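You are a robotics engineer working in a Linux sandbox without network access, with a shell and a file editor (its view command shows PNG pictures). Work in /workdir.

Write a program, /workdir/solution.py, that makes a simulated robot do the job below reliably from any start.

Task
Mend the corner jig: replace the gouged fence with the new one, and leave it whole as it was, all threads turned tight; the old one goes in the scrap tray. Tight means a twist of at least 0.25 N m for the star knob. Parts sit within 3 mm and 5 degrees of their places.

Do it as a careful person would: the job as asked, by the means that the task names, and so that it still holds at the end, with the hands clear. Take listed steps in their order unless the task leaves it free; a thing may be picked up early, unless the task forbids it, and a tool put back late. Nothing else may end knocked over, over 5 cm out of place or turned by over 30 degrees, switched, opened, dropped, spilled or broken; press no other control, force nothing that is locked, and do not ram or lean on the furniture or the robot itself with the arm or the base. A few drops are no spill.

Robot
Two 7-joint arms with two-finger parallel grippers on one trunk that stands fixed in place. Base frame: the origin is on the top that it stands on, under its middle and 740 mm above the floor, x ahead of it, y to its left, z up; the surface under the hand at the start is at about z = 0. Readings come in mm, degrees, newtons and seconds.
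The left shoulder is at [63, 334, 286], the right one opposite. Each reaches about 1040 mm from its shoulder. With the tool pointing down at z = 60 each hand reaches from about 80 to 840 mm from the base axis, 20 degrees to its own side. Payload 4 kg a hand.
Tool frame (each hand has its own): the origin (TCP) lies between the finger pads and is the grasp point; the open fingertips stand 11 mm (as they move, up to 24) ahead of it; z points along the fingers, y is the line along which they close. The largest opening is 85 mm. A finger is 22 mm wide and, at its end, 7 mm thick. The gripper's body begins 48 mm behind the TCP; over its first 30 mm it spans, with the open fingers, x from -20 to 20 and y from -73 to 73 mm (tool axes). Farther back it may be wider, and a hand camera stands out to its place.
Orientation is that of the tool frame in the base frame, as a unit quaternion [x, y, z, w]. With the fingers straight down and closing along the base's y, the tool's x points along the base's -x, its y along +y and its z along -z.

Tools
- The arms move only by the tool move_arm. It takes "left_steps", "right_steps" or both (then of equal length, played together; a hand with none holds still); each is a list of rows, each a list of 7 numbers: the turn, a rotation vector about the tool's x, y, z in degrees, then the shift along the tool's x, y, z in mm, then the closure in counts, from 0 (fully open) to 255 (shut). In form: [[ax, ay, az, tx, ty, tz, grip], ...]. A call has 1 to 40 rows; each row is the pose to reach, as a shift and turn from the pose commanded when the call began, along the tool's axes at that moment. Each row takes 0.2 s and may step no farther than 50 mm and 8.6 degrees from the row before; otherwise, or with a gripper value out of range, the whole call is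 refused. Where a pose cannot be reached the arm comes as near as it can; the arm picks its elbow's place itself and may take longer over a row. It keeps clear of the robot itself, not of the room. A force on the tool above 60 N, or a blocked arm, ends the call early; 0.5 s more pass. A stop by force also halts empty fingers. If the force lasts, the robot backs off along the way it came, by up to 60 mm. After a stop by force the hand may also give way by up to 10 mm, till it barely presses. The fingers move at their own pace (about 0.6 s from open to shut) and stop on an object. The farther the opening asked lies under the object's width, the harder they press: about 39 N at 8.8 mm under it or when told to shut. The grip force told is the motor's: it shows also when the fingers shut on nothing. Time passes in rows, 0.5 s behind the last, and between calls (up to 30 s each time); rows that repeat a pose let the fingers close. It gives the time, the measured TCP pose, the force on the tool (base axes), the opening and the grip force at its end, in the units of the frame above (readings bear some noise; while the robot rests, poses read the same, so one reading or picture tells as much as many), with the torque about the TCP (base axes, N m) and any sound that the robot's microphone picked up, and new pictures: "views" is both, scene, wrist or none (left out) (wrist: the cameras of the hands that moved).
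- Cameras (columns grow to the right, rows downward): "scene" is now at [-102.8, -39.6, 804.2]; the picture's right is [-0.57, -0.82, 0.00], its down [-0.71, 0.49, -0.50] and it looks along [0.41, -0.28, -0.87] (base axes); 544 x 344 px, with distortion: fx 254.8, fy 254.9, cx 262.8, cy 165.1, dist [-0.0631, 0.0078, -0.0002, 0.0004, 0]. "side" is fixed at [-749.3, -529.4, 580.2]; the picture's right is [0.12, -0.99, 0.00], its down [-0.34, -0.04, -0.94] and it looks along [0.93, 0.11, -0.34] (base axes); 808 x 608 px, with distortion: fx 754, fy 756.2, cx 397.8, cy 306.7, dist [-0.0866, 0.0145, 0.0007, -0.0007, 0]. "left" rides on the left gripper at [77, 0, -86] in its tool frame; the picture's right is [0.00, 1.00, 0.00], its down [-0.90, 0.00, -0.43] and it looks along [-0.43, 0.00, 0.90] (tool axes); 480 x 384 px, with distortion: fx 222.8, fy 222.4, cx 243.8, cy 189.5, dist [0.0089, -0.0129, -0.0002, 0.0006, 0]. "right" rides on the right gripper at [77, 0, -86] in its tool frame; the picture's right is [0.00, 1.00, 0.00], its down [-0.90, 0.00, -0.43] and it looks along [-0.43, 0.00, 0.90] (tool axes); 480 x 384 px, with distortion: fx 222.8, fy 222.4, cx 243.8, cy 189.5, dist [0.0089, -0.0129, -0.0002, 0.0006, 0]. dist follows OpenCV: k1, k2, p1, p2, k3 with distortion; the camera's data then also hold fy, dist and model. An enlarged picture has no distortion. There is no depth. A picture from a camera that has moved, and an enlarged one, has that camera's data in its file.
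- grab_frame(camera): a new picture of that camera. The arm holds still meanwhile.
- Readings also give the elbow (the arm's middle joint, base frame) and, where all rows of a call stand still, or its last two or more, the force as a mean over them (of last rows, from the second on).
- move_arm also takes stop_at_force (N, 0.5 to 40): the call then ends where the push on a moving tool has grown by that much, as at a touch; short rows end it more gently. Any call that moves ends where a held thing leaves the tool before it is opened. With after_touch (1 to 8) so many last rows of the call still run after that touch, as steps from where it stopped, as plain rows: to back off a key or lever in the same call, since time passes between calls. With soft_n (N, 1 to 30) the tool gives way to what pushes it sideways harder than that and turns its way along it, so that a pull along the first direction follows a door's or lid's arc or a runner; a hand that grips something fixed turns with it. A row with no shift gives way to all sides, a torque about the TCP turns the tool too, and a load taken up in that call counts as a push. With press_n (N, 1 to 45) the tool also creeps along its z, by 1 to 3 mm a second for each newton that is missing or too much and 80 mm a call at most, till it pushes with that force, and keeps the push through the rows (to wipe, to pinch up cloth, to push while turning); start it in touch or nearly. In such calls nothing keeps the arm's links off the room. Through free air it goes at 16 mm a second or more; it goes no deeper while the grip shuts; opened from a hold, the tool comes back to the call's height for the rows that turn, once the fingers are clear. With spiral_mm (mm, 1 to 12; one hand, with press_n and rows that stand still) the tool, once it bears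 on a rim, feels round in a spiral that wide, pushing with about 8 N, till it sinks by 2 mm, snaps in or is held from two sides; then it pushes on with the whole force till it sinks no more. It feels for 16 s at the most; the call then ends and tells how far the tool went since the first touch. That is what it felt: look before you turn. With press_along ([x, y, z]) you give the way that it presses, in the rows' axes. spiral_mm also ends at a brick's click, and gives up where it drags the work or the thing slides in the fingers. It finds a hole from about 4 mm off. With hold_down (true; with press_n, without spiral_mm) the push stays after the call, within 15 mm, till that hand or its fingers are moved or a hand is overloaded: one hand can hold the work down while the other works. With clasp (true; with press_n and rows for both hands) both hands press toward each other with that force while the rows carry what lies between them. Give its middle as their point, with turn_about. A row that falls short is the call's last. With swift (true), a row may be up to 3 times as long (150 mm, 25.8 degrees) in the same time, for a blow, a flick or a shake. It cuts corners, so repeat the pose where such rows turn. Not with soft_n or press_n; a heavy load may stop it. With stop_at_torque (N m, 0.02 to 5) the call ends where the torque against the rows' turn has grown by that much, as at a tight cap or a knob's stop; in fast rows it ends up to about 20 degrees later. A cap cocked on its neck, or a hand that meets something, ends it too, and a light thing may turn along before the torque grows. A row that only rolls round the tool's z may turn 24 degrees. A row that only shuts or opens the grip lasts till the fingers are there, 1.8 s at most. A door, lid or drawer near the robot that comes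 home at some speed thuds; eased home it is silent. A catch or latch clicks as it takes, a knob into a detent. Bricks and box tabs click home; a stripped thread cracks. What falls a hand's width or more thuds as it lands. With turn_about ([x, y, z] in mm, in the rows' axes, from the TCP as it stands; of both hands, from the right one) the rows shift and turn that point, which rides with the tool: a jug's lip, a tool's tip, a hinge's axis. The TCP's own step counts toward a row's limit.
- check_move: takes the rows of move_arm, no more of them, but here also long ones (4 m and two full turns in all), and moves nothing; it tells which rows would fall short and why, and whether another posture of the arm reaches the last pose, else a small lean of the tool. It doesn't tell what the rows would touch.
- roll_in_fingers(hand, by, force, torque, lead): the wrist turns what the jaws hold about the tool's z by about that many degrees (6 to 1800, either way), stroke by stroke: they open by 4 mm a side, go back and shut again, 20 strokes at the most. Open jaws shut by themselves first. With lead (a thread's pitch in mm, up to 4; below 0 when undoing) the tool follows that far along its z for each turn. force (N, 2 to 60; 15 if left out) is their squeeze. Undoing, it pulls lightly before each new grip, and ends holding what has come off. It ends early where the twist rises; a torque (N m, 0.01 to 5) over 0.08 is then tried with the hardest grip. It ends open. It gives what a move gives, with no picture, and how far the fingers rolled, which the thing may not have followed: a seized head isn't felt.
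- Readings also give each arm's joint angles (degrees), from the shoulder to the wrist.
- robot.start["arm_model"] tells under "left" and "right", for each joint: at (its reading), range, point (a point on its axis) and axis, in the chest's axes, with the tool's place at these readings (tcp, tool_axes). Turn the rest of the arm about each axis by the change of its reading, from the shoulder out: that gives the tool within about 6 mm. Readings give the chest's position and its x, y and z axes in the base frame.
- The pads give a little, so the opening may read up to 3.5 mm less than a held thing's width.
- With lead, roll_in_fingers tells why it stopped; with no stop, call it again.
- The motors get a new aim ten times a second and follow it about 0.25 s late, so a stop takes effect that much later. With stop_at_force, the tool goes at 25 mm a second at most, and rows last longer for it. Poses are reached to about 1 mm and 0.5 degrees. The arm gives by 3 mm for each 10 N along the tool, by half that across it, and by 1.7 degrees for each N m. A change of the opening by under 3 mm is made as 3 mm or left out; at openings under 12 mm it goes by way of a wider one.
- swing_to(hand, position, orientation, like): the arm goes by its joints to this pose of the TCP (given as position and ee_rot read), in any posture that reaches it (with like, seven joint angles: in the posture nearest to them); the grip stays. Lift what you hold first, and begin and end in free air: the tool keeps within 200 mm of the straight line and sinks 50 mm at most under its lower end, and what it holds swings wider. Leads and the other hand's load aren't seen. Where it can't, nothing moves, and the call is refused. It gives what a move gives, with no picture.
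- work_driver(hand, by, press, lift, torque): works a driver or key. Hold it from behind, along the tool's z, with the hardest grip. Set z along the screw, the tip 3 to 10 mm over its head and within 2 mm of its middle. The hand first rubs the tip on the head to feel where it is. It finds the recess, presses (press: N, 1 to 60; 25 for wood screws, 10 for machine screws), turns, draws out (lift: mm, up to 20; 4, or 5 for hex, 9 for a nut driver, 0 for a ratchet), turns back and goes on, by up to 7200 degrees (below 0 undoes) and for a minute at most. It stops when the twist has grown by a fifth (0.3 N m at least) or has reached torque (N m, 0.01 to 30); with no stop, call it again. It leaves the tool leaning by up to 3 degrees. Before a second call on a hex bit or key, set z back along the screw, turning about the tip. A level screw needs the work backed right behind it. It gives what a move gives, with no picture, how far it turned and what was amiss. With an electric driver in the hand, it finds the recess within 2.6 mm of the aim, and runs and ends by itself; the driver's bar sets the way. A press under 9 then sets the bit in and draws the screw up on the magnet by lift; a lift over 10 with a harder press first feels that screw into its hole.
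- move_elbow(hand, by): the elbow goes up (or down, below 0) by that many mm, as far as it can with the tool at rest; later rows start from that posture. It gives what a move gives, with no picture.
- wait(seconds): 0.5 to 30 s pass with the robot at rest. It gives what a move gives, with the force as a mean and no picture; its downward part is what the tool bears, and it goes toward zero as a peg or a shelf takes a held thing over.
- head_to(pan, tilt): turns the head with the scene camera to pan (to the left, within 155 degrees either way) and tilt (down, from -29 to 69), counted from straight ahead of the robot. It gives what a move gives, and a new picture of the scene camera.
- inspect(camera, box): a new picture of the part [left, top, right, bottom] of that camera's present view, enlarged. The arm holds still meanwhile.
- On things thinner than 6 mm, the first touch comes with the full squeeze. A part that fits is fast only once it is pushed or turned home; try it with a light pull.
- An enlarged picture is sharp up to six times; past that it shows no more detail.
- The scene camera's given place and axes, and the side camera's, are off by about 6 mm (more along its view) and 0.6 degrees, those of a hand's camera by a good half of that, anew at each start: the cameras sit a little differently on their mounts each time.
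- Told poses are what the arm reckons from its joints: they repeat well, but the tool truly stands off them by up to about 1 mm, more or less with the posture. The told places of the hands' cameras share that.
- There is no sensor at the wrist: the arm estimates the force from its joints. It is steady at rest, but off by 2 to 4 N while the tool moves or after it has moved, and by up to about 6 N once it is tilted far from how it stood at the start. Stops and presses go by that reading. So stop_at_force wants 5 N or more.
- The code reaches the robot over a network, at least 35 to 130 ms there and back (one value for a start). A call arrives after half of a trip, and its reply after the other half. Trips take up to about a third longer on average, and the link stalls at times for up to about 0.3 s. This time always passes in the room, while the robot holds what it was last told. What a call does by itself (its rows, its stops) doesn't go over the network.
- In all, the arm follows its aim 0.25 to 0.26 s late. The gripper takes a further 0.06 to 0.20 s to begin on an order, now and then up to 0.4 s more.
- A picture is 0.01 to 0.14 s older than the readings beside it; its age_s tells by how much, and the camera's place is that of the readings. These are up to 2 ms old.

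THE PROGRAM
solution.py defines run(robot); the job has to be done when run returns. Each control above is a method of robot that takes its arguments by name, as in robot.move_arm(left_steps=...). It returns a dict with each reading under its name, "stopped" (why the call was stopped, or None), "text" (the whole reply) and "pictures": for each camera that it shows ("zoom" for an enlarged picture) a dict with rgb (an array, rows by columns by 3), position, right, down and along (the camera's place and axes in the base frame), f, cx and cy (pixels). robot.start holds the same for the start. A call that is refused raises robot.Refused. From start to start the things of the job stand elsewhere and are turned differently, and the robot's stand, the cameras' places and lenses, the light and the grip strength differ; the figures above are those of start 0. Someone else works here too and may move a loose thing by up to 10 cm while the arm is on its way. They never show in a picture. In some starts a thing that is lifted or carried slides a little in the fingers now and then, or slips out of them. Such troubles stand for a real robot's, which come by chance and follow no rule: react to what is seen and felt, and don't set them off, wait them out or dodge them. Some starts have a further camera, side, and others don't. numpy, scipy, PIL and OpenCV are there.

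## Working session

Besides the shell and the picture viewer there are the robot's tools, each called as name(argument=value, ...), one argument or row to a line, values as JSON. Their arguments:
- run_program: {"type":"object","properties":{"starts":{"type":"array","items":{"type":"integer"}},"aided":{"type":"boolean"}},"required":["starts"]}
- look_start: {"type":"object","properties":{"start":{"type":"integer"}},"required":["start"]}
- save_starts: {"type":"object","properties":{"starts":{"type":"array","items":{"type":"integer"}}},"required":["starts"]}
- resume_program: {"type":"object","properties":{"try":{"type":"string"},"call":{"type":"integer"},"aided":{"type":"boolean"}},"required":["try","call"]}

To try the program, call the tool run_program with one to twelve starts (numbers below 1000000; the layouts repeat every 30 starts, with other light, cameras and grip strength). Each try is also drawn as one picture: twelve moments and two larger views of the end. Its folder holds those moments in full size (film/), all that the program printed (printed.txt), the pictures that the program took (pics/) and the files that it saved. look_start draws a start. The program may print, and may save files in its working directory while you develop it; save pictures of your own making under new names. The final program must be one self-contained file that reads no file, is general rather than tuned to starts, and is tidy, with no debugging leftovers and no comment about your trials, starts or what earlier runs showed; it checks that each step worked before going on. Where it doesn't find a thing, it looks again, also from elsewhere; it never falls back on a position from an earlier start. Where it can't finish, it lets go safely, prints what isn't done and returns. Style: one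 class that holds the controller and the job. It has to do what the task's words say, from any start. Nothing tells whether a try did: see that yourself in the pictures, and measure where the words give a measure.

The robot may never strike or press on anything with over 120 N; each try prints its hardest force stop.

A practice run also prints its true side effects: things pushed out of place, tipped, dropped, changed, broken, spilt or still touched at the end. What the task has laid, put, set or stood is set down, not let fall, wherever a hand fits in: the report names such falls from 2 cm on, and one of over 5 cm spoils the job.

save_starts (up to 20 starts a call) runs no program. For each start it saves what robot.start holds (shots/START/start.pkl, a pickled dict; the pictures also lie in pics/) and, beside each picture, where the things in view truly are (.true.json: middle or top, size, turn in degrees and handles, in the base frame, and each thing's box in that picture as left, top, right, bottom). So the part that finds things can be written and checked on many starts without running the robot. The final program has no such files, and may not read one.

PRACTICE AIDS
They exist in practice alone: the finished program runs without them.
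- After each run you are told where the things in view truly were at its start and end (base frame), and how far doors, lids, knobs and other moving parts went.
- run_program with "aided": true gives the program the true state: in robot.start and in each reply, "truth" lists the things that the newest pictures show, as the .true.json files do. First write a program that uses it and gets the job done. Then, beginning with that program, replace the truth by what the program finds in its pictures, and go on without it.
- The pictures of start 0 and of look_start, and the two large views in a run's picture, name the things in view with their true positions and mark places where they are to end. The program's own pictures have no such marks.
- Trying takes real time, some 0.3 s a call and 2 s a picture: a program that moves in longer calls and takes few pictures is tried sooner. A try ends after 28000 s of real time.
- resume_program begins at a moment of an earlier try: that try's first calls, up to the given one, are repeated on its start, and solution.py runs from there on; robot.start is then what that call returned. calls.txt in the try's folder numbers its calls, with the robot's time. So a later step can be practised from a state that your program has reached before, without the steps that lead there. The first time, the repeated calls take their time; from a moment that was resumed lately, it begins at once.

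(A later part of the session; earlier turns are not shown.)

```bash
cd /workdir && cat src/a_head.py src/b_class.py src/c_vision.py
```

```text
"""Replace the gouged fence of the corner jig, using the right arm and its wrist camera.

Lengths are in mm and angles in degrees; poses are 4x4 matrices in the base frame. The fence
and the clamp bar are described in the plate's axes, with z = 0 at their own underside.
"""
from contextlib import suppress

import cv2
import numpy as np
from numpy.linalg import inv, norm
from scipy import ndimage
from scipy.optimize import least_squares
from scipy.spatial import ConvexHull
from scipy.spatial.transform import Rotation

STUDS = [(45, 58), (-88, -30)]
STUD_TOP = 52
PLATE_TOP = 17
GRID = np.array([(u, v, PLATE_TOP) for u in range(-40, 86, 25) for v in range(-65, 11, 25)], float)
LOBES = np.radians(np.arange(0, 360, 7.5))

PLATE = dict(height=PLATE_TOP, boxes=[(-120, -85, 120, 85)])
TRAY = dict(height=35, boxes=[(-122.5, -100, 122.5, 100)], holes=[], tint='yellow',
            outline=[(-122.5, -100), (122.5, -100), (122.5, 100), (-122.5, 100)])
FENCE = dict(height=18, boxes=[(-100, 30, 85, 70), (-100, -65, -60, 70)], holes=STUDS, tint='wood',
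             outline=[(-100, 70), (-100, -65), (-60, -65), (-60, 30), (85, 30), (85, 70)],
             width=40, grip=(-35, 50, 28), seat=17)
BAR = dict(height=10, boxes=[(-100, 46, 62, 70), (-100, -47, -76, 70)], holes=STUDS, tint='red',
           outline=[(-100, 70), (-100, -47), (-76, -47), (-76, 46), (62, 46), (62, 70)],
           width=24, grip=(-40, 58, 26.5), seat=35)
KNOB = dict(height=28, boxes=[(-19, -18, 19, 18)], holes=[], tint='black',
            outline=(17.8 + 2.2 * np.cos(6 * LOBES))[:, None] * np.c_[np.cos(LOBES), np.sin(LOBES)],
            width=35, grip=(0, 0, 37), seat=45)
PARTS = {'plate': PLATE, 'tray': TRAY, 'old fence': FENCE, 'new fence': FENCE, 'clamp bar': BAR,
         'far knob': KNOB, 'near knob': KNOB}
LEAFLET = np.array([(u, v, z) for u in (-210, 210) for v, z in ((-96, 0), (50, 265), (96, 0))], float)

CARRY_HEIGHT = 44
FINGER_ROOM = 15
STROKE = 120
THREAD = 1940
TIGHT = 0.5
KNOB_PARKING = [(100, -60), (100, 5), (30, -68), (55, -15)]
LEVEL = np.array([20, 20, 0.01, 0.005, 0.005, 10])
LOOSE = np.array([20, 20, 20, 10, 10, 10])

SHOULDER = np.array([60.0, -330.0, 286.0])
UPPER_ARM, FOREARM, WRIST_BEHIND = 421, 314, 309.5
FULL_OPEN = 85.3


def pose(x=0.0, y=0.0, z=0.0, yaw=0.0):
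    c, s = np.cos(np.radians(yaw)), np.sin(np.radians(yaw))
    return np.array([[c, -s, 0, x], [s, c, 0, y], [0, 0, 1, z], [0, 0, 0, 1]], float)


def motion(shift=(0, 0, 0), turn=(0, 0, 0)):
    frame = pose(*shift)
    frame[:3, :3] = Rotation.from_rotvec(turn, degrees=True).as_matrix()
    return frame


def camera_pose(picture):
    frame = pose(*picture['position'])
    axes = np.column_stack([picture[key] for key in ('right', 'down', 'along')])
    frame[:3, :3] = Rotation.from_matrix(axes).as_matrix()
    return frame


def hand_pose(x, y, z, heading, lean=0.0):
    """Fingers down, the camera looking toward the heading; the fingers lean that way too."""
    return pose(x, y, z, heading) @ motion(turn=(0, 180 - lean, 0))


def raised(frame, by):
    return pose(z=by) @ frame


def apply(frame, points):
    return np.asarray(points, float) @ frame[:3, :3].T + frame[:3, 3]


def turn_of(frame):
    return Rotation.from_matrix(frame[:3, :3]).as_rotvec(degrees=True)


def yaw_of(frame):
    return np.degrees(np.arctan2(-frame[0, 1], frame[1, 1]))


def tilt_of(frame):
    return np.degrees(np.arccos(np.clip(frame[2, 2], -1, 1)))


def levelled(frame, z):
    return pose(frame[0, 3], frame[1, 3], z, yaw_of(frame))


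def wrap(angle, period=360):
    return (angle + period / 2) % period - period / 2


def ramp(values, low, high):
    return np.clip((values - low) / (high - low), 0, 1)


def lattice(low, high, spacing=1e9):
    """Points that fill a box; its corners only, unless a spacing is given."""
    axes = [np.linspace(a, b, int(np.ceil(abs(b - a) / spacing)) + 1) for a, b in zip(low, high)]
    return np.stack(np.meshgrid(*axes), -1).reshape(-1, 3)


def blocks(part, spacing=1e9):
    return [lattice((u0, v0, 0), (u1, v1, part['height']), spacing) for u0, v0, u1, v1 in part['boxes']]


def solid(points):
    """The bounding planes of the points' convex hull."""
    return np.unique(ConvexHull(points).equations.round(5), axis=0)


def hand_blocks(opening, spacing=1e9):
    """Fingers, links, palm, camera and wrist as point sets in the tool frame."""
    tip = np.interp(opening, [22, 35, 55, 70, 85], [24.5, 23.7, 20.5, 16.5, 11])
    half = opening / 2
    finger = [lattice((-11, half, tip - 20), (11, half + 8, tip), spacing / 2),
              lattice((-11, half, tip - 42), (11, half + 14, tip - 20), spacing / 2),
              lattice((-14, half - 2, tip - 62), (14, half + 24, tip - 42), spacing),
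              lattice((-20, half * 0.55 + 4, -85), (20, max(half + 32, 62), tip - 60), spacing)]
    return finger + [points * (1, -1, 1) for points in finger] + [
        lattice((-38, -40, -140), (38, 40, -61), spacing * 1.5),
        lattice((55, -20, -125), (100, 20, -75), spacing),
        lattice((-45, -45, -170), (75, 45, -140), spacing * 1.5),
        lattice((-45, -45, -350), (45, 45, -170), spacing * 2.5)]


def robot_solids():
    """The right arm's pedestal, and the head's mast with its foot."""
    circle = np.c_[np.cos(LOBES), np.sin(LOBES), 0 * LOBES][::4]
    return [solid(np.r_[50 * circle + (60, -330, 0), 50 * circle + (60, -330, 350)]),
            solid(lattice((-110, -35, 0), (75, 35, 100))),
            solid(np.r_[35 * circle + (0, 0, 100), 35 * circle + (-160, 0, 800)])]


def wrist_of(tool):
    """From the shoulder to the wrist."""
    return apply(tool, (0, 0, -WRIST_BEHIND)) - SHOULDER


def stoop_of(tool):
    """How far the upper arm leans forward; leaning back, the shoulder may wind round to its stop."""
    wrist = wrist_of(tool)
    spread = (UPPER_ARM ** 2 + wrist @ wrist - FOREARM ** 2) / (2 * UPPER_ARM * norm(wrist))
    return np.degrees(np.arccos(wrist[2] / norm(wrist)) - np.arccos(min(spread, 1)))


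def twist_of(tool):
    """About how far the wrist is rolled from the middle of its range."""
    x, y, _ = wrist_of(tool)
    return wrap(yaw_of(tool) - np.degrees(np.arctan2(y, x)) - 180)


def rim_points(part):
    """Points along the top face's edges and holes, with the level normals that leave the face."""
    corners = np.asarray(part['outline'], float)
    points, normals = [], []
    for a, b in zip(corners, np.roll(corners, -1, 0)):
        length = norm(b - a)
        way = (b - a) / length
        for s in np.arange(6, length - 5, 2.5) if length > 12 else [length / 2]:
            points.append(a + s * way)
            normals.append((way[1], -way[0]))
    for centre in part['holes']:
        for way in np.c_[np.cos(LOBES), np.sin(LOBES)][::2]:
            points.append(centre + 4.1 * way)
            normals.append(-way)
    count = len(points)
    return np.c_[points, np.full(count, part['height'])], np.c_[normals, np.zeros(count)]


class JigMender:
    """Controller and job. A step that cannot be finished raises RuntimeError."""

    def __init__(self, robot):
        self.robot = robot
        self.state = robot.start
        self.opening = FULL_OPEN
        self.camera_mount = inv(self.tool()) @ camera_pose(robot.start['pictures']['right'])
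        self.mount_fix = np.eye(4)
        self.bench_tone = np.zeros(2)
        self.map_xy = np.stack(np.meshgrid(np.arange(-60, 900, 3.0), np.arange(-880, 200, 3.0)), -1)
        self.bench = None
        self.leaflet = None
        self.at = {}
        self.held = None
        self.grasp = None
        self.in_hand = None
        self.lost = None
        self.wound = {'far knob': THREAD, 'near knob': THREAD}
        self.chance = np.random.default_rng(0)

    def tool(self, hand='right'):
        frame = pose(*self.state[hand + '_position'])
        frame[:3, :3] = Rotation.from_quat(self.state[hand + '_ee_rot']).as_matrix()
        return frame

    def width(self):
        return self.state['right_gripper_width']

    # ---------------------------------------------------------------- pictures

    def capture(self):
        """A wrist picture with its camera, its colour ratios and the pixels that the hand leaves clear."""
        picture = self.robot.grab_frame(camera='right')['pictures']['right']
        told = camera_pose(picture)
        rgb = np.asarray(picture['rgb'], np.float32)
        soft = cv2.GaussianBlur(rgb, (0, 0), 0.8)
        logs = np.log(soft + 4) - np.log(1 - (soft / 260) ** 6) / 6  # the second term undoes the highlights' roll-off
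        view = dict(told=told, eye=told @ self.mount_fix, rgb=rgb, light=logs[..., 1],
                    chroma=logs[..., :2] - logs[..., 1:], dist=picture['dist'],
                    focal=np.array([picture['f'], picture['fy']]),
                    centre=np.array([picture['cx'], picture['cy']]) - 0.5)
        clear = np.ones(rgb.shape[:2], np.uint8)
        for block in hand_blocks(self.width(), 10)[:9]:
            pixels = self.project(view, apply(self.tool(), block))
            pixels = pixels[pixels[:, 0] > -1e4]
            if len(pixels) > 2:
                cv2.fillConvexPoly(clear, cv2.convexHull(pixels.astype(np.int32)), 0)
        view['clear'] = cv2.erode(clear, np.ones((7, 7)), borderValue=0).astype(np.float32)
        return view

    def tool_in(self, view):
        """The tool's pose as the picture has it."""
        return view['eye'] @ inv(self.camera_mount @ self.mount_fix)

    @staticmethod
    def project(view, points, eye=None):
        """Pixels of base-frame points; far outside the picture for points outside the lens's field."""
        local = apply(inv(view['eye'] if eye is None else eye), points)
        depth = np.maximum(local[..., 2], 1e-3)
        x, y = local[..., 0] / depth, local[..., 1] / depth
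        k1, k2, p1, p2, _ = view['dist']
        r2 = x * x + y * y
        gain = 1 + r2 * (k1 + k2 * r2)
        bent = np.stack([x * gain + 2 * p1 * x * y + p2 * (r2 + 2 * x * x),
                         y * gain + 2 * p2 * x * y + p1 * (r2 + 2 * y * y)], -1)
        return np.where((r2 < 3.5)[..., None], bent * view['focal'] + view['centre'], -2e4)

    @staticmethod
    def sample(image, pixels):
        pixels = pixels.astype(np.float32)
        return cv2.remap(image.astype(np.float32), pixels[..., 0], pixels[..., 1], cv2.INTER_LINEAR)

    def tint(self, view, name):
        """How well each pixel has the named colour, from 0 to 1, judged against the bench."""
        red, yellow = np.moveaxis(view['chroma'] - self.bench_tone, -1, 0)
        light = view['light'] - np.percentile(view['light'][view['clear'] > 0], 65)
        if name == 'red':
            return ramp(red, 0.55, 0.95)
        if name == 'yellow':
            return ramp(yellow, 0.8, 1.2) * ramp(red, 0.8, 0.6)
        if name == 'wood':
            return ramp(yellow, 0.09, 0.18) * ramp(yellow, 1.0, 0.8) * ramp(red, 0.75, 0.55) * ramp(light, -1.3, -0.9)
        if name == 'black':
            return ramp(light, -0.35, -0.75) * ramp(red, 0.5, 0.3)
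        if name == 'paper':
            return ramp(red, 0.015, 0.04) * ramp(yellow, -0.05, -0.01) * ramp(yellow, 0.9, 0.7)
        return ramp(abs(red), 0.05, 0.025) * ramp(abs(yellow), 0.14, 0.08) * ramp(light, -1.0, -0.7)

    def learn_bench_tone(self, views):
        """The bench is the commonest colour; taking it as the reference removes the camera's cast."""
        tones = np.concatenate([cv2.blur(view['chroma'], (7, 7))[view['clear'] > 0] for view in views])
        counts, reds, yellows = np.histogram2d(*tones.T, bins=100, range=[(-0.5, 0.5)] * 2)
        i, j = np.unravel_index(ndimage.gaussian_filter(counts, 1.5).argmax(), counts.shape)
        self.bench_tone = np.array([reds[i], yellows[j]]) + 0.005

    def tint_map(self, views, name, z):
        """The colour on a level plane, seen from above: 1 there, -1 not there, 0 not seen."""
        points = np.dstack([self.map_xy, np.full(self.map_xy.shape[:2], z)])
        total, weight = 0, 0
        for view in views:
            pixels = self.project(view, points)
            seen = self.sample(view['clear'], pixels)
            if self.leaflet is not None:
                seen *= ~self.behind_leaflet(view['eye'][:3, 3], points)
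            total += seen * (2 * self.sample(self.tint(view, name), pixels) - 1)
            weight += seen
        return (total / np.maximum(weight, 1)).astype(np.float32)

    def behind_leaflet(self, eye, points):
        enter, leave = np.zeros(points.shape[:-1]), np.ones(points.shape[:-1])
        for plane in solid(apply(self.leaflet, LEAFLET)):
            rate = (points - eye) @ plane[:3] + 1e-9
            crossing = (5 - plane[3] - eye @ plane[:3]) / rate
            enter = np.where(rate < 0, np.maximum(enter, crossing), enter)
            leave = np.where(rate > 0, np.minimum(leave, crossing), leave)
        return enter < leave

    # ---------------------------------------------------------------- finding things

    @staticmethod
    def outside(boxes, frame, xy):
        """How far points on the bench lie outside a footprint; below zero inside it."""
        u, v = np.moveaxis((xy - frame[:2, 3]) @ frame[:2, :2], -1, 0)
        return np.min([np.max([u0 - u, u - u1, v0 - v, v - v1], 0) for u0, v0, u1, v1 in boxes], 0)

    def stencil(self, boxes, yaw):
        half = int(np.hypot(*np.abs(boxes).reshape(-1, 2).max(0)) / 3) + 8
        offsets = np.arange(-half, half + 1) * 3.0
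        return self.outside(boxes, pose(yaw=yaw), np.stack(np.meshgrid(offsets, offsets), -1))

    def match_footprint(self, evidence, boxes, yaws, ignore=()):
        """For each turn, the score (1 at best) and place of a footprint on a tint map; the best first."""
        matches = []
        for yaw in yaws:
            inside = self.stencil(boxes, yaw) < -1
            ring = abs(self.stencil([*boxes, *ignore], yaw) - 8) < 6
            if ignore:
                ring &= self.stencil(boxes, yaw) < 14
            kernel = (0.6 * inside / inside.sum() - 0.4 * ring / ring.sum()).astype(np.float32)
            _, score, _, (i, j) = cv2.minMaxLoc(cv2.filter2D(evidence, -1, kernel, borderType=cv2.BORDER_CONSTANT))
            matches.append((score, pose(*self.map_xy[j, i], 0, yaw)))
        return sorted(matches, key=lambda match: -match[0])

    def find_leaflet(self, views):
        """The standing leaflet, by the outline of its sloping face, or None."""
        matches = self.match_footprint(self.tint_map(views, 'paper', 0), [(-210, -96, 210, -56)],
                                       range(-180, 180, 4), ignore=[(-210, -56, 210, -30)])
        slope = LEAFLET[1] - LEAFLET[0]
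        up = slope / norm(slope)
        bottom = np.linspace((-200, -96, 0), (200, -96, 0), 40)
        side = np.linspace(10, norm(slope) - 10, 20)[:, None] * up
        border = np.r_[bottom, LEAFLET[0] + side, LEAFLET[3] + side]
        inward = np.repeat([up, (1, 0, 0), (-1, 0, 0)], [40, 20, 20], 0)
        pairs = np.stack([border + 7 * inward, border - 7 * inward])
        papers = [cv2.GaussianBlur(self.tint(view, 'paper'), (0, 0), 2) for view in views]

        def contrast(frame):
            total = 0
            for view, paper in zip(views, papers):
                pixels = self.project(view, apply(frame, pairs))
                paper_in, paper_out = self.sample(paper, pixels)
                total += (paper_in - paper_out) @ self.sample(view['clear'], pixels).min(0)
            return total

        best = max((guess @ pose(u) for _, guess in matches[:12] for u in range(-120, 121, 6)), key=contrast)
        for size in np.geomspace(16, 2, 20):
            tries = self.chance.normal(size=(25, 3)) * (size, size / 2, size / 6)
            best = max([best] + [best @ pose(u, v, 0, yaw) for u, v, yaw in tries], key=contrast)
        return best if contrast(best) > 40 else None

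    def edge_marks(self, view, part, frame, reach):
        """Where the picture shows the part's rim: model points, found pixels and directions across."""
        points, normals = rim_points(part)
        world, outward = apply(frame, points), normals @ frame[:3, :3].T
        pixels = self.project(view, world)
        along = self.project(view, world + np.cross(frame[:3, 2], outward)) - pixels
        across = along[:, ::-1] * (1, -1) / (norm(along, axis=1, keepdims=True) + 1e-9)
        scale = ((self.project(view, world + outward) - pixels) * across).sum(1)
        across *= np.sign(scale)[:, None]
        wall = ((self.project(view, world - part['height'] * frame[:3, 2]) - pixels) * across).sum(1)
        limit = np.clip(reach * abs(scale), 2, 30)
        steps = np.arange(-limit.max() - 4, limit.max() + 4.1, 0.5)
        lines = pixels[:, None] + steps[:, None] * across[:, None]
        slope = norm(ndimage.gaussian_filter1d(self.sample(view['rgb'], lines), 2, axis=1, order=1), axis=2)
        colour = self.sample(self.tint(view, part['tint']), lines)
        drop = np.roll(colour, 5, 1) - np.roll(colour, -5, 1)
        peak = (slope >= np.roll(slope, 1, 1)) & (slope >= np.roll(slope, -1, 1))
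        usable = peak & (drop > 0.3) & (abs(steps) <= limit[:, None]) & (self.sample(view['clear'], lines) > 0.99)
        score = np.where(usable, slope * drop, 0)
        best = score.argmax(1).clip(1, len(steps) - 2)
        row = np.arange(len(points))
        before, middle, after = (slope[row, best + k] for k in (-1, 0, 1))
        offset = steps[best] + 0.25 * (before - after) / np.minimum(before - 2 * middle + after, -1e-6)
        shown = (wall < 0.5) & (self.sample(view['clear'], pixels[None])[0] > 0.99)
        found = shown & (score[row, best] > 0.5)
        return points[found], (pixels + offset[:, None] * across)[found], across[found], shown.sum()

    def fit_outline(self, views, part, guess, spread, reaches=(10, 5, 2.5, 1.5)):
        """Refine a part's pose on its edges, within six spreads (shifts, turns) in its own axes.

        Gives the pose and the share of the rim in view that lies on an edge of the picture.
        """
        pivot = pose(*rim_points(part)[0].mean(0))
        change = np.zeros(6)

        def moved(change):
            return guess @ pivot @ motion(change[:3], change[3:]) @ inv(pivot)

        def misses(change):
            frame = moved(change)
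            return np.concatenate([((self.project(view, apply(frame, points)) - pixels) * across).sum(1)
                                   for view, (points, pixels, across, _) in zip(views, marks)])

        for reach in reaches:
            marks = [self.edge_marks(view, part, moved(change), reach) for view in views]
            weights = np.ones(sum(len(mark[0]) for mark in marks))
            for _ in range(4):
                change = least_squares(lambda c: np.r_[weights * misses(c), c / spread], change, method='lm').x
                weights = 1 / np.hypot(1, misses(change) / (0.3 * reach))
        shown = sum(mark[3] for mark in marks)
        return moved(change), (abs(misses(change)) < 1.2).sum() / max(shown, 20)

    def grid_marks(self, view, guess):
        """The plate's holes in a picture, as plate points and pixels; the guess settles which is which."""
        offsets = np.arange(-210, 210, 0.7)
        uv = np.stack(np.meshgrid(offsets, offsets), -1)
        pixels = self.project(view, apply(guess, np.dstack([uv, np.full(uv.shape[:2], PLATE_TOP)])))
        grey = cv2.GaussianBlur(self.sample(view['rgb'][..., 1], pixels), (0, 0), 1)
        clear = self.sample(view['clear'], pixels)
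        dip = 1 - cv2.GaussianBlur(grey, (0, 0), 1.5) / (cv2.GaussianBlur(grey, (0, 0), 6) + 1)
        x, y = np.meshgrid(np.arange(-9, 10), np.arange(-9, 10))
        radius = np.hypot(x, y)
        ring, disc = abs(radius - 8.3) < 0.7, radius < 7.5
        dots = []
        for j, i in np.argwhere((dip > 0.12) & (dip == cv2.dilate(dip, np.ones((11, 11))))):
            window = np.s_[j - 9:j + 10, i - 9:i + 10]
            patch = grey[window]
            if patch.shape != radius.shape or clear[window].min() < 0.99:
                continue
            ground = np.median(patch[ring])
            if patch[ring].min() > 0.72 * ground > patch[9, 9] * 1.1:
                ink = disc * np.maximum(0.8 * ground + 0.2 * patch[9, 9] - patch, 0)
                dots.append(uv[j, i] + 0.7 * np.array([(ink * x).sum(), (ink * y).sum()]) / ink.sum())
        dots = np.reshape(dots, (-1, 2))
        links = (dots[:, None] - dots).reshape(-1, 2) @ (1, 1j)
        links = links[abs(abs(links) - 25) < 2.5]
        if len(links) < 8:
            return GRID[:0], dots[:0]
        square = dots @ pose(yaw=np.degrees(np.angle((links ** 4).sum())) / 4)[:2, :2]
        phase = np.angle(np.exp(2j * np.pi / 25 * (square - GRID[0, :2])).sum(0)) * 25 / (2 * np.pi)
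        shifts = phase + 25 * lattice((-5, -5, 0), (5, 5, 0), 1)[:, :2]
        matches = norm(square[:, None] - shifts[:, None, None] - GRID[:, :2], axis=3) < 4
        distance = norm(shifts, axis=1)
        dot, hole = np.nonzero(matches[np.argmax(matches.sum((1, 2)) + 2.5 * (distance < 8) - distance / 500)])
        return GRID[hole], self.project(view, apply(guess, np.c_[dots[dot], np.full(len(dot), PLATE_TOP)]))

    def fit_grid(self, views, guess, calibrate=False):
        """The plate's pose by its holes, or None. Each view may carry a small pose error of the arm,
        which is taken out of it; with calibrate, the camera's seat on the hand is found as well."""
        sightings = [(view, *self.grid_marks(view, guess)) for view in views]
        sightings = [sighting for sighting in sightings if len(sighting[1]) >= 8]
        if len(sightings) < (3 if calibrate else 1):
            return None
        seat_spread = np.repeat([3.5, 0.35], 3) if calibrate else np.full(6, 1e-4)
        spread = np.r_[[100, 100, 30], seat_spread, np.tile(np.repeat([0.4, 0.06], 3), len(sightings))]

        def unpack(scaled):
            change = scaled * spread
            fix = self.mount_fix @ motion(change[3:6], change[6:9])
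            eyes = [view['told'] @ fix @ motion(error[:3], error[3:])
                    for (view, _, _), error in zip(sightings, change[9:].reshape(-1, 6))]
            return guess @ pose(change[0], change[1], 0, change[2]), fix, eyes

        def misses(scaled):
            plate, _, eyes = unpack(scaled)
            return np.concatenate([(self.project(view, apply(plate, holes), eye) - pixels).ravel()
                                   for (view, holes, pixels), eye in zip(sightings, eyes)])

        scaled = np.zeros(len(spread))
        weights = 1.0
        for _ in range(3):
            scaled = least_squares(lambda s: np.r_[weights * misses(s) / 0.2, s], scaled, method='lm').x
            weights = 1 / np.hypot(1, misses(scaled) / 0.4)
        if np.median(abs(misses(scaled))) > 0.5:
            return None
        plate, self.mount_fix, eyes = unpack(scaled)
        for (view, _, _), eye in zip(sightings, eyes):
            view['eye'] = eye
        return plate
```

```bash
cd /workdir && cat src/d_motion.py src/e_track.py
```

```text
    # ---------------------------------------------------------------- moving

    def send(self, steps, **options):
        """Play poses given relative to the tool's present aim. Gives the reason for a stop, or None."""
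        closure = int(np.clip(round(255 * (1 - self.opening / FULL_OPEN)), 0, 255))
        rows = [[*turn_of(step).tolist(), *step[:3, 3].tolist(), closure] for step in steps]
        self.state = self.robot.move_arm(right_steps=rows, **options)
        self.check_hold()
        return self.state['stopped']

    def check_hold(self):
        if self.held and self.width() < PARTS[self.held]['width'] - 7:
            self.lose(self.let_go(), 'slipped out of the fingers')

    def let_go(self):
        name, self.held = self.held, None
        self.at[name] = self.tool() @ self.in_hand
        return name

    def set_opening(self, opening):
        self.opening = opening
        self.send([np.eye(4)])

    def follow(self, frames, **options):
        for first in range(0, len(frames), 20):
            back, batch = inv(self.tool()), frames[first:first + 20]
            stopped = self.send([back @ frame for frame in batch], **options)
            miss = inv(batch[-1]) @ self.tool()
            if stopped or norm(miss[:3, 3]) > 8 or norm(turn_of(miss)) > 1.5:
                return stopped or 'out of reach'
        return None

    def straight(self, goal, **options):
        start = self.tool()
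        step = inv(start) @ goal
        count = int(max(norm(step[:3, 3]) / 20, norm(turn_of(step)) / 7)) + 1
        return self.follow([start @ motion(step[:3, 3] * k / count, turn_of(step) * k / count)
                            for k in range(1, count + 1)], **options)

    def rise(self, by, **options):
        return self.straight(raised(self.tool(), by), **options)

    def twist(self):
        joint = self.state['right_joint angles'][6]
        return joint + wrap(twist_of(self.tool()) - joint)

    def turn_hand(self, by, lift=0.0, **options):
        """Roll the hand, anticlockwise from above, and draw it back along its axis."""
        count = int(abs(by) / 16) + 1
        steps = [pose(z=-lift * k / count, yaw=-by * k / count) for k in range(1, count + 1)]
        return self.send(steps + steps[-1:], **options)

    def settle(self, goal, points, tolerance):
        """Bring points that ride with the tool onto their goal. The arm ignores tiny moves and lands a
        little differently each time, so it comes in afresh until its readings are close enough."""
        aim = self.tool()
        for count in range(20):
            miss = apply(self.tool(), points) - apply(goal, points)
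            if norm(miss[:, :2], axis=1).max() < tolerance + 0.02 * count and abs(miss[:, 2]).max() < 1.5:
                return
            step = inv(aim) @ goal
            if self.send([step @ motion((0, 0, -2.5), (0, 0, 1.5)), step, step, step]):
                break
            error = inv(goal) @ self.tool()
            aim = goal @ motion(error[:3, 3] / (count + 2), turn_of(error) / (count + 2))
        raise InterruptedError('the hand did not come to its place')

    def obstacles(self, leave_out=()):
        solids = robot_solids()
        if self.leaflet is not None:
            solids.append(solid(apply(self.leaflet, LEAFLET)) - (0, 0, 0, 6))
        for name, frame in self.at.items():
            if name not in (self.held, self.lost, *leave_out):
                solids += [solid(apply(frame, block)) for block in blocks(PARTS[name])]
                if name == 'plate':
                    solids += [solid(apply(frame, lattice((u - 5, v - 5, 0), (u + 5, v + 5, STUD_TOP))))
                               for u, v in STUDS]
        return solids

    def hand_points(self, opening):
        points = hand_blocks(opening, 18)
        if self.held:
            points += [apply(self.in_hand, block) for block in blocks(PARTS[self.held], 10)]
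        return np.concatenate(points)

    @staticmethod
    def clearance(points, solids):
        return min((points @ planes[:, :3].T + planes[:, 3]).max(1).min() for planes in solids)

    @staticmethod
    def in_reach(tool, nearest=252):
        return nearest < norm(wrist_of(tool)) < 705 and abs(twist_of(tool)) < 150

    def arc(self, start, goal, spacing):
        """Poses from start to goal, swinging round the pedestal and keeping the wrist off its stop."""
        offsets = [complex(*(frame[:2, 3] - SHOULDER[:2])) for frame in (start, goal)]
        swing = np.angle(offsets[1] / offsets[0])
        spin = twist_of(goal) - twist_of(start) + np.degrees(swing)
        spin += wrap(yaw_of(goal) - yaw_of(start) - spin)
        lean = turn_of(pose(yaw=-spin) @ goal @ inv(start))
        length = norm(goal[:3, 3] - start[:3, 3]) * 1.2
        count = int(max(length / spacing, np.hypot(spin, norm(lean)) / 7)) + 1
        frames = []
        for share in np.arange(1, count + 1) / count:
            frame = pose(yaw=share * spin) @ motion(turn=share * lean) @ start
            spot = offsets[0] * (1 + share * (abs(offsets[1] / offsets[0]) - 1)) * np.exp(1j * share * swing)
            frame[:3, 3] = (SHOULDER[0] + spot.real, SHOULDER[1] + spot.imag,
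                            start[2, 3] + share * (goal[2, 3] - start[2, 3]))
            frames.append(frame)
        return frames

    def route(self, goal):
        """Corner poses of a free way to the goal: direct, else over things, else round them."""
        start = self.tool()
        points = self.hand_points(max(self.width(), self.opening))
        solids = self.obstacles() + [np.array([[0, 0, 1.0, 0]])]
        margin = min(10, *(self.clearance(apply(end, points), solids) - 1 for end in (start, goal)))
        nearest = min(250, *(norm(wrist_of(end)) - 2 for end in (start, goal)))
        stoop = min(4, *(stoop_of(end) - 3 for end in (start, goal)))

        def free(corners):
            frames = [frame for a, b in zip([start] + corners, corners) for frame in self.arc(a, b, 12)]
            return all(norm(wrist_of(frame)) > nearest and stoop_of(frame) > stoop
                       and self.clearance(apply(frame, points), solids) > margin for frame in frames[::4] + frames)

        def at_height(frame, z):
            return raised(frame, z - frame[2, 3])

        top = max(start[2, 3], goal[2, 3])
        ways = [[goal]] + [[at_height(start, top + lift), at_height(goal, top + lift), goal]
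                           for lift in (0, 15, 30, 50, 75)]
        middle = self.arc(start, goal, 20)
        for size in np.geomspace(15, 150, 150):
            z = top + abs(self.chance.normal(0, size))
            via = at_height(middle[self.chance.integers(len(middle))], z)
            via[:2, 3] += self.chance.normal(0, size, 2)
            if self.in_reach(via):
                ways += [[at_height(start, z), via, at_height(goal, z), goal], [via, goal]]
        for way in ways:
            if free(way):
                return way
        raise InterruptedError('there is no free way for the hand')

    def travel(self, goal):
        if abs(self.twist()) > 165:
            self.turn_hand(np.clip(self.twist(), -150, 150) - self.twist())
        corners = self.route(goal)
        frames = [frame for a, b in zip([self.tool()] + corners, corners) for frame in self.arc(a, b, 30)]
        stopped = self.follow(frames)
        if stopped:
            raise InterruptedError(f'the hand did not arrive ({stopped})')

    def stow_left_arm(self):
        start = self.tool('left')
        above = start[:3, 3] + (0, 0, 40)
        way = np.r_[np.linspace(start[:3, 3], above, 3)[1:], np.linspace(above, (210, 190, 480), 20)[1:]]
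        self.state = self.robot.move_arm(left_steps=[[0, 0, 0, *step, 0] for step in apply(inv(start), way).tolist()])
        if self.state['stopped']:
            raise RuntimeError('the left arm could not be moved out of the way')

    def look_at(self, spot, height, heading, aside=0):
        """A picture of a spot, as nearly as can be from this height, heading and distance beside it."""
        points, solids = self.hand_points(max(self.width(), self.opening)), self.obstacles()
        changes = lattice((0, 0, -180), (240, 200, 165), 15)
        for lift, back, turn in changes[np.argsort(abs(changes) @ (3, 1, 0.7))]:
            frame = pose(spot[0], spot[1], height + lift, heading + turn) @ hand_pose(77 - aside - back, 0, 0, 0)
            if (aside + back < height + lift and self.in_reach(frame) and stoop_of(frame) > 7
                    and self.clearance(apply(frame, points), solids) > 12):
                self.travel(frame)
                return self.capture()
        raise InterruptedError('there is no place to look from')

    # ---------------------------------------------------------------- keeping track of things

    def seat(self, name):
        """Where a part belongs on the plate."""
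        u, v = STUDS[name == 'near knob'] if PARTS[name] is KNOB else (0, 0)
        return self.at['plate'] @ pose(u, v, PARTS[name]['seat'])

    def middle(self, name):
        return apply(self.at[name], rim_points(PARTS[name])[0].mean(0))

    def stud_gaps(self, part, frame):
        """From the holes of a part in this pose to the studs that stand in them."""
        holes = apply(frame, [(u, v, 0) for u, v in part['holes'] or [(0, 0)]])
        gaps = (apply(self.at['plate'], [(u, v, 0) for u, v in STUDS])[:, None] - holes).reshape(-1, 3)[:, :2]
        return gaps[norm(gaps, axis=1) < 6]

    def survey(self):
        """Find the leaflet, the jig, the tray, the new fence and the bare bench."""
        self.rise(max(0, 330 - self.tool()[2, 3]))
        views = []
        for stations in ([(-35, 430), (-5, 400), (25, 340), (55, 290)], [(40, 450), (5, 520), (-30, 550), (-65, 400)]):
            for bearing, radius in stations:
                self.travel(pose(*SHOULDER[:2], 330, bearing) @ hand_pose(radius, 0, 0, 90))
                views.append(self.capture())
            self.learn_bench_tone(views)
            self.leaflet = None
            self.leaflet = self.find_leaflet(views)
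            found = [self.spot(name, views, z) for name, z in (('clamp bar', 35), ('tray', 0), ('new fence', 0))]
            if all(found) and self.leaflet is not None:
                break
        if not all(found):
            raise RuntimeError('the jig, the tray or the new fence is not to be seen')
        self.bench = ndimage.median_filter(self.tint_map(views, 'bench', 0) > 0, 5)
        self.at['plate'] = levelled(self.at['clamp bar'], 0)
        for name in ('old fence', 'far knob', 'near knob'):
            self.at[name] = self.seat(name)

    def calibrate(self):
        """Measure the plate's pose and the camera's seat on the hand together, from several sides."""
        views = []
        for u, v, z, heading in [(70, -20, 125, 95), (0, -40, 110, 180), (70, -50, 190, 260), (30, -20, 115, 325),
                                 (-30, -30, 190, 200)]:
            self.travel(self.at['plate'] @ hand_pose(u, v, z, heading))
            views.append(self.capture())
        plate = self.fit_grid(views, self.at['plate'], calibrate=True)
        if plate is None:
            self.find_plate()
            raise InterruptedError('the holes of the plate were not seen')
        self.move_plate(plate)
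        for name in ('clamp bar', 'old fence', 'far knob', 'near knob'):
            self.at[name] = self.seat(name)

    def move_plate(self, plate):
        """Note the plate's new pose; what lies on it has gone along."""
        old = self.at['plate']
        for name in self.at:
            if self.outside(PLATE['boxes'], old, self.at[name][:2, 3]) < 0 and self.at[name][2, 3] > 10:
                self.at[name] = plate @ inv(old) @ self.at[name]
        self.at['plate'] = plate

    def track_plate(self, view):
        """Follow the small shifts of the loose plate. Tells whether the picture showed it."""
        plate = self.fit_grid([view], self.at['plate'])
        if plate is None or abs(apply(plate, GRID) - apply(self.at['plate'], GRID)).max() > 8:
            return False
        self.move_plate(plate)
        return True

    def find_plate(self):
        for height, heading in ((125, 180), (125, 260), (240, 180), (240, 260), (240, 100)):
            guess = self.at['plate']
            view = self.look_at(apply(guess, (30, -30, 0)), height, yaw_of(guess) + heading, aside=40)
            plate = self.fit_grid([view], guess)
            if plate is not None:
                self.move_plate(plate)
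                return view
        raise RuntimeError('the plate is not to be seen')

    def confirm(self, name, views, spread=LEVEL):
        """Refine a thing's pose if the pictures show it about where it is thought to be."""
        part = PARTS[name]
        fits = [self.fit_outline(views, part, self.at[name] @ pose(yaw=turn), spread)
                for turn in ((0, 15, 30, 45) if part is KNOB else (0,))]
        frame, share = max(fits, key=lambda fit: fit[1])
        self.note('confirm', name, frame, share, views)
        if share > 0.5:
            self.at[name] = frame
        return share > 0.5

    def guess(self, name, views, z):
        """The score and pose of the best match for a thing that lies about level at this height."""
        part = PARTS[name]
        evidence = self.tint_map(views, part['tint'], z + part['height'] - 2)
        for other, frame in self.at.items():
            if other != name and PARTS[other].get('tint') == part['tint'] and abs(frame[2, 3] - z) < 60:
                evidence[self.outside(PARTS[other]['boxes'], frame, self.map_xy) < 3] = -1
        turns = [0] if part is KNOB else range(-90, 90, 5) if part is TRAY else range(-180, 180, 5)
        score, frame = self.match_footprint(evidence, part['boxes'], turns)[0]
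        self.note('spot', name, raised(frame, z), score, views)
        return score, raised(frame, z)

    def spot(self, name, views, z):
        score, frame = self.guess(name, views, z)
        if score > 0.4:
            self.at[name] = frame
            self.confirm(name, views)
        return score > 0.4

    def spot_fallen(self, name, views):
        """Search the pictures for a thing that may lie on the bench, on something else or aslant."""
        part = PARTS[name]
        fits = [self.fit_outline(views, part, frame @ pose(yaw=turn), LOOSE, (15, 10, 6, 4, 2.5, 1.5))
                for score, frame in (self.guess(name, views, z) for z in (0, 17, 35, 52)) if score > 0.2
                for turn in ((0, 20, 40) if part is KNOB else (0,))]
        frame, share = max(fits, key=lambda fit: fit[1], default=(None, 0))
        if share < 0.55:
            return False
        self.note('confirm', name, frame, share, views)
        self.at[name] = frame
        height = min((0, 4, PLATE_TOP, BAR['seat']), key=lambda z: abs(z - frame[2, 3]))
        if tilt_of(frame) < (10 if part is KNOB else 2) and abs(height - frame[2, 3]) < 3:
            self.at[name] = levelled(frame, height)
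        return True

    def lose(self, name, how):
        self.lost = name
        raise InterruptedError(f'the {name} {how}')

    def find_again(self, name):
        """Look for a thing that has been moved or has fallen, first near its last place, then all over."""
        self.rise(max(0, 115 - self.tool()[2, 3]))
        self.set_opening(FULL_OPEN)
        for x, y in (self.middle(name)[:2], self.at['plate'][:2, 3], (250, -150), (550, -600)):
            inward = np.degrees(np.arctan2(SHOULDER[1] - y, SHOULDER[0] - x))
            views = []
            for turn in (-50, 50, 0):
                views.append(self.look_at((x, y), 190 if turn else 260, inward + turn, aside=70))
                if len(views) > 1 and self.spot_fallen(name, views):
                    self.lost = None
                    return
        raise RuntimeError(f'the {name} is not to be seen')
```

```bash
cd /workdir && cat src/f_pick.py
```

```text
    # ---------------------------------------------------------------- picking and placing

    @staticmethod
    def grips(part):
        """Tool poses in the part's axes, from the usual one to the most awkward."""
        u, v, z = part['grip']
        (_, inner_v, end_u, _), (outer_u, end_v, inner_u, _) = part['boxes']
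        places = [(abs(a - u), a, v, 0) for a in np.arange(u, end_u - 20, 15)]
        places += [(10 + inner_v - b, (outer_u + inner_u) / 2, b, 90) for b in np.arange(inner_v - 22, end_v + 15, -15)]
        grips = [(0, hand_pose(u, v, z, 180))]
        for cost, a, b, axis in places:
            for lean in (0, 12, -12, 24, -24, 30, -30, 36, -36, 45, -45):
                for heading in (axis, axis + 180):
                    tips = pose(a, b, z - 24 + 11 * abs(np.sin(np.radians(lean))))
                    grips.append((20 + cost + 1.5 * abs(lean), tips @ hand_pose(0, 0, 0, heading, lean) @ pose(z=-24)))
        return [grip for _, grip in sorted(grips, key=lambda grip: grip[0])]

    def can_grip(self, tool, part, solids, margin=3):
        hand = np.concatenate(hand_blocks(part['width'] + FINGER_ROOM, 18))
        return all(self.in_reach(raised(tool, lift), 236 if part is KNOB else 252)
                   and self.clearance(apply(raised(tool, lift), hand), solids) > margin + lift / 10
                   for lift in (0, 60))

    def knob_grips(self, frame, twist):
        """Tool poses on an upright knob's flats, in its axes; first those that roll the wrist about so far."""
        grips = [hand_pose(*KNOB['grip'], heading) for heading in range(0, 360, 60)]
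        return sorted(grips, key=lambda grip: abs(twist_of(frame @ grip) - twist))

    def choose_grip(self, name, twist):
        part, solids = PARTS[name], self.obstacles(leave_out=[name])
        grips = self.knob_grips(self.at[name], twist) if part is KNOB else self.grips(part)
        for margin in (3, 0, -3):
            for grip in grips:
                if self.can_grip(self.at[name] @ grip, part, solids, margin):
                    return grip
        raise RuntimeError(f'the fingers cannot get at the {name}')

    def reach_for(self, name, twist=0):
        """Look at a thing from close by and put the open fingers round it. Gives the grip."""
        part = PARTS[name]
        self.set_opening(FULL_OPEN)
        above = raised(self.at[name] @ self.choose_grip(name, twist), 60)
        if part is KNOB:
            view = self.look_at(self.at[name][:3, 3], above[2, 3], yaw_of(above))
        else:
            self.travel(above)
            view = self.capture()
        if len(self.stud_gaps(part, self.at[name])):
            self.track_plate(view)
        if not self.confirm(name, [view]):
            self.lose(name, 'was not where it had been')
        grip = self.choose_grip(name, twist)
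        goal, seen = self.at[name] @ grip, self.at[name]
        self.opening = part['width'] + FINGER_ROOM
        self.travel(raised(goal, 30))
        self.set_opening(self.opening)
        if not self.confirm(name, [self.capture()]) or norm(self.at[name][:2, 3] - seen[:2, 3]) > 4:
            self.lose(name, 'has been moved')
        self.at[name] = seen
        if self.straight(goal, stop_at_force=10):
            self.lose(name, 'could not be reached, the fingers met something')
        self.settle(goal, [(0, 0, 20)], 0.35 if part is KNOB else 0.6)
        return grip

    def close_on(self, name):
        self.set_opening(0)
        if not -4 < self.width() - PARTS[name]['width'] < 7:
            self.set_opening(PARTS[name]['width'] + FINGER_ROOM)
            self.lose(name, 'was missed by the fingers')

    def hold(self, name, grip):
        self.held = name
        self.grasp = self.in_hand = inv(grip)

    def pick(self, name):
        """Take a thing and lift it free. From the studs it is drawn off level, however it hung on them."""
        if self.held == name:
            return
        grip = self.reach_for(name)
        self.close_on(name)
        self.hold(name, grip)
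        part, start = PARTS[name], self.tool()
        underside = apply(self.at[name], np.concatenate(blocks(part)) * (1, 1, 0))[:, 2]
        lifts = [raised(start, max(CARRY_HEIGHT - underside.min(), 15))]
        gaps = self.stud_gaps(part, levelled(self.at[name], 0))
        if len(gaps):
            lifts = [pose(*gaps.mean(0)) @ levelled(self.at[name], z) @ grip
                     for z in (underside.max() + 3, max(underside.max(), STUD_TOP) + 10)]
        for lift in lifts:
            if self.straight(lift, stop_at_force=14):
                self.straight(start, stop_at_force=14)
                self.let_go()
                self.set_opening(part['width'] + FINGER_ROOM)
                self.lose(name, 'caught on something')

    def check_grip(self, view):
        """Measure how the fence or the bar sits in the fingers: it can slide and swivel between the pads."""
        tool, closing = self.tool_in(view), abs(self.grasp[1, :3])
        spread = np.r_[8 - 7.5 * closing, 0.3 + 7.7 * closing]
        frame, share = self.fit_outline([view], PARTS[self.held], tool @ self.grasp, spread, (15, 8, 5, 2.5, 1.5))
        self.note('grip', self.held, frame, share, [view])
        if share > 0.5:
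            self.in_hand = inv(tool) @ frame
        return share > 0.5

    def release(self, z):
        name = self.let_go()
        self.at[name] = levelled(self.at[name], z)
        self.set_opening(max(self.width(), PARTS[name]['width']) + 14)
        self.rise(max(35, 72 - self.tool()[2, 3]))

    def carry_to(self, place):
        """Bring what is held over a place, no higher than need be, and look at it there."""
        self.travel(raised(place @ inv(self.in_hand), CARRY_HEIGHT - place[2, 3]))
        view = self.capture()
        if PARTS[self.held] is not KNOB:
            self.check_grip(view)
        return view

    def lower_onto(self, place):
        """Lower what is held until it bears on what is there, and let go."""
        goal = place @ inv(self.in_hand)
        self.straight(raised(goal, self.tool()[2, 3] - goal[2, 3]))
        touched = self.straight(raised(goal, -6), stop_at_force=7)
        if not touched or self.tool()[2, 3] > goal[2, 3] + 11:
            self.rise(CARRY_HEIGHT - (self.tool() @ self.in_hand)[2, 3])
            self.bench &= self.outside(PARTS[self.held]['boxes'], place, self.map_xy) > -6
            raise InterruptedError(f'the {self.held} did not come to rest where it should')
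        self.release(place[2, 3])

    def set_down(self, place):
        self.carry_to(place)
        self.lower_onto(place)

    def free_place(self, name):
        """The nearest bare place on the bench where the held part can lie and be taken by its usual grip."""
        part, solids = PARTS[name], self.obstacles()
        body = np.concatenate(blocks(part, 12))
        room = ndimage.distance_transform_edt(self.bench) * 3
        beside_fence = self.outside(FENCE['boxes'], self.at['new fence'], self.map_xy) < 45
        if name != 'new fence':
            room[beside_fence] = np.minimum(room[beside_fence], 4.5)
        start = self.tool() @ self.in_hand
        places = []
        for yaw in range(0, 360, 10):
            footprint = (self.stencil(part['boxes'], yaw) < 0).astype(np.uint8)
            margin = cv2.erode(room, footprint, borderValue=0)[::2, ::2]
            xy = self.map_xy[::2, ::2][margin > 4]
            costs = (norm(xy - start[:2, 3], axis=1) + abs(wrap(yaw - yaw_of(start))) * 0.6
                     + 12 * np.maximum(20 - margin[margin > 4], 0))
            places += [(cost, x, y, yaw) for cost, (x, y) in zip(costs, xy)]
        for _, x, y, yaw in sorted(places):
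            place = pose(x, y, 0, yaw)
            tools = [place @ inv(self.in_hand), place @ hand_pose(*part['grip'], 180)]
            if (all(self.in_reach(tool, 262) for tool in tools) and self.clearance(apply(place, body), solids) > 10
                    and all(self.can_grip(tool, part, solids, 6) for tool in tools)):
                return place
        raise RuntimeError(f'there is no room on the bench for the {name}')

    def parking_place(self):
        """A free spot on the plate for the held knob."""
        solids = self.obstacles(leave_out=['plate'])
        for u, v in KNOB_PARKING:
            place = self.at['plate'] @ pose(u, v, PLATE_TOP)
            for grip in self.knob_grips(place, twist_of(self.tool())):
                if self.clearance(place[None, :3, 3], solids) > 24 and self.can_grip(place @ grip, KNOB, solids):
                    return place @ grip @ self.in_hand
        raise RuntimeError(f'there is no room for the {self.held}')

    def put_aside(self, name):
        self.pick(name)
        self.set_down(self.parking_place() if PARTS[name] is KNOB else self.free_place(name))
```

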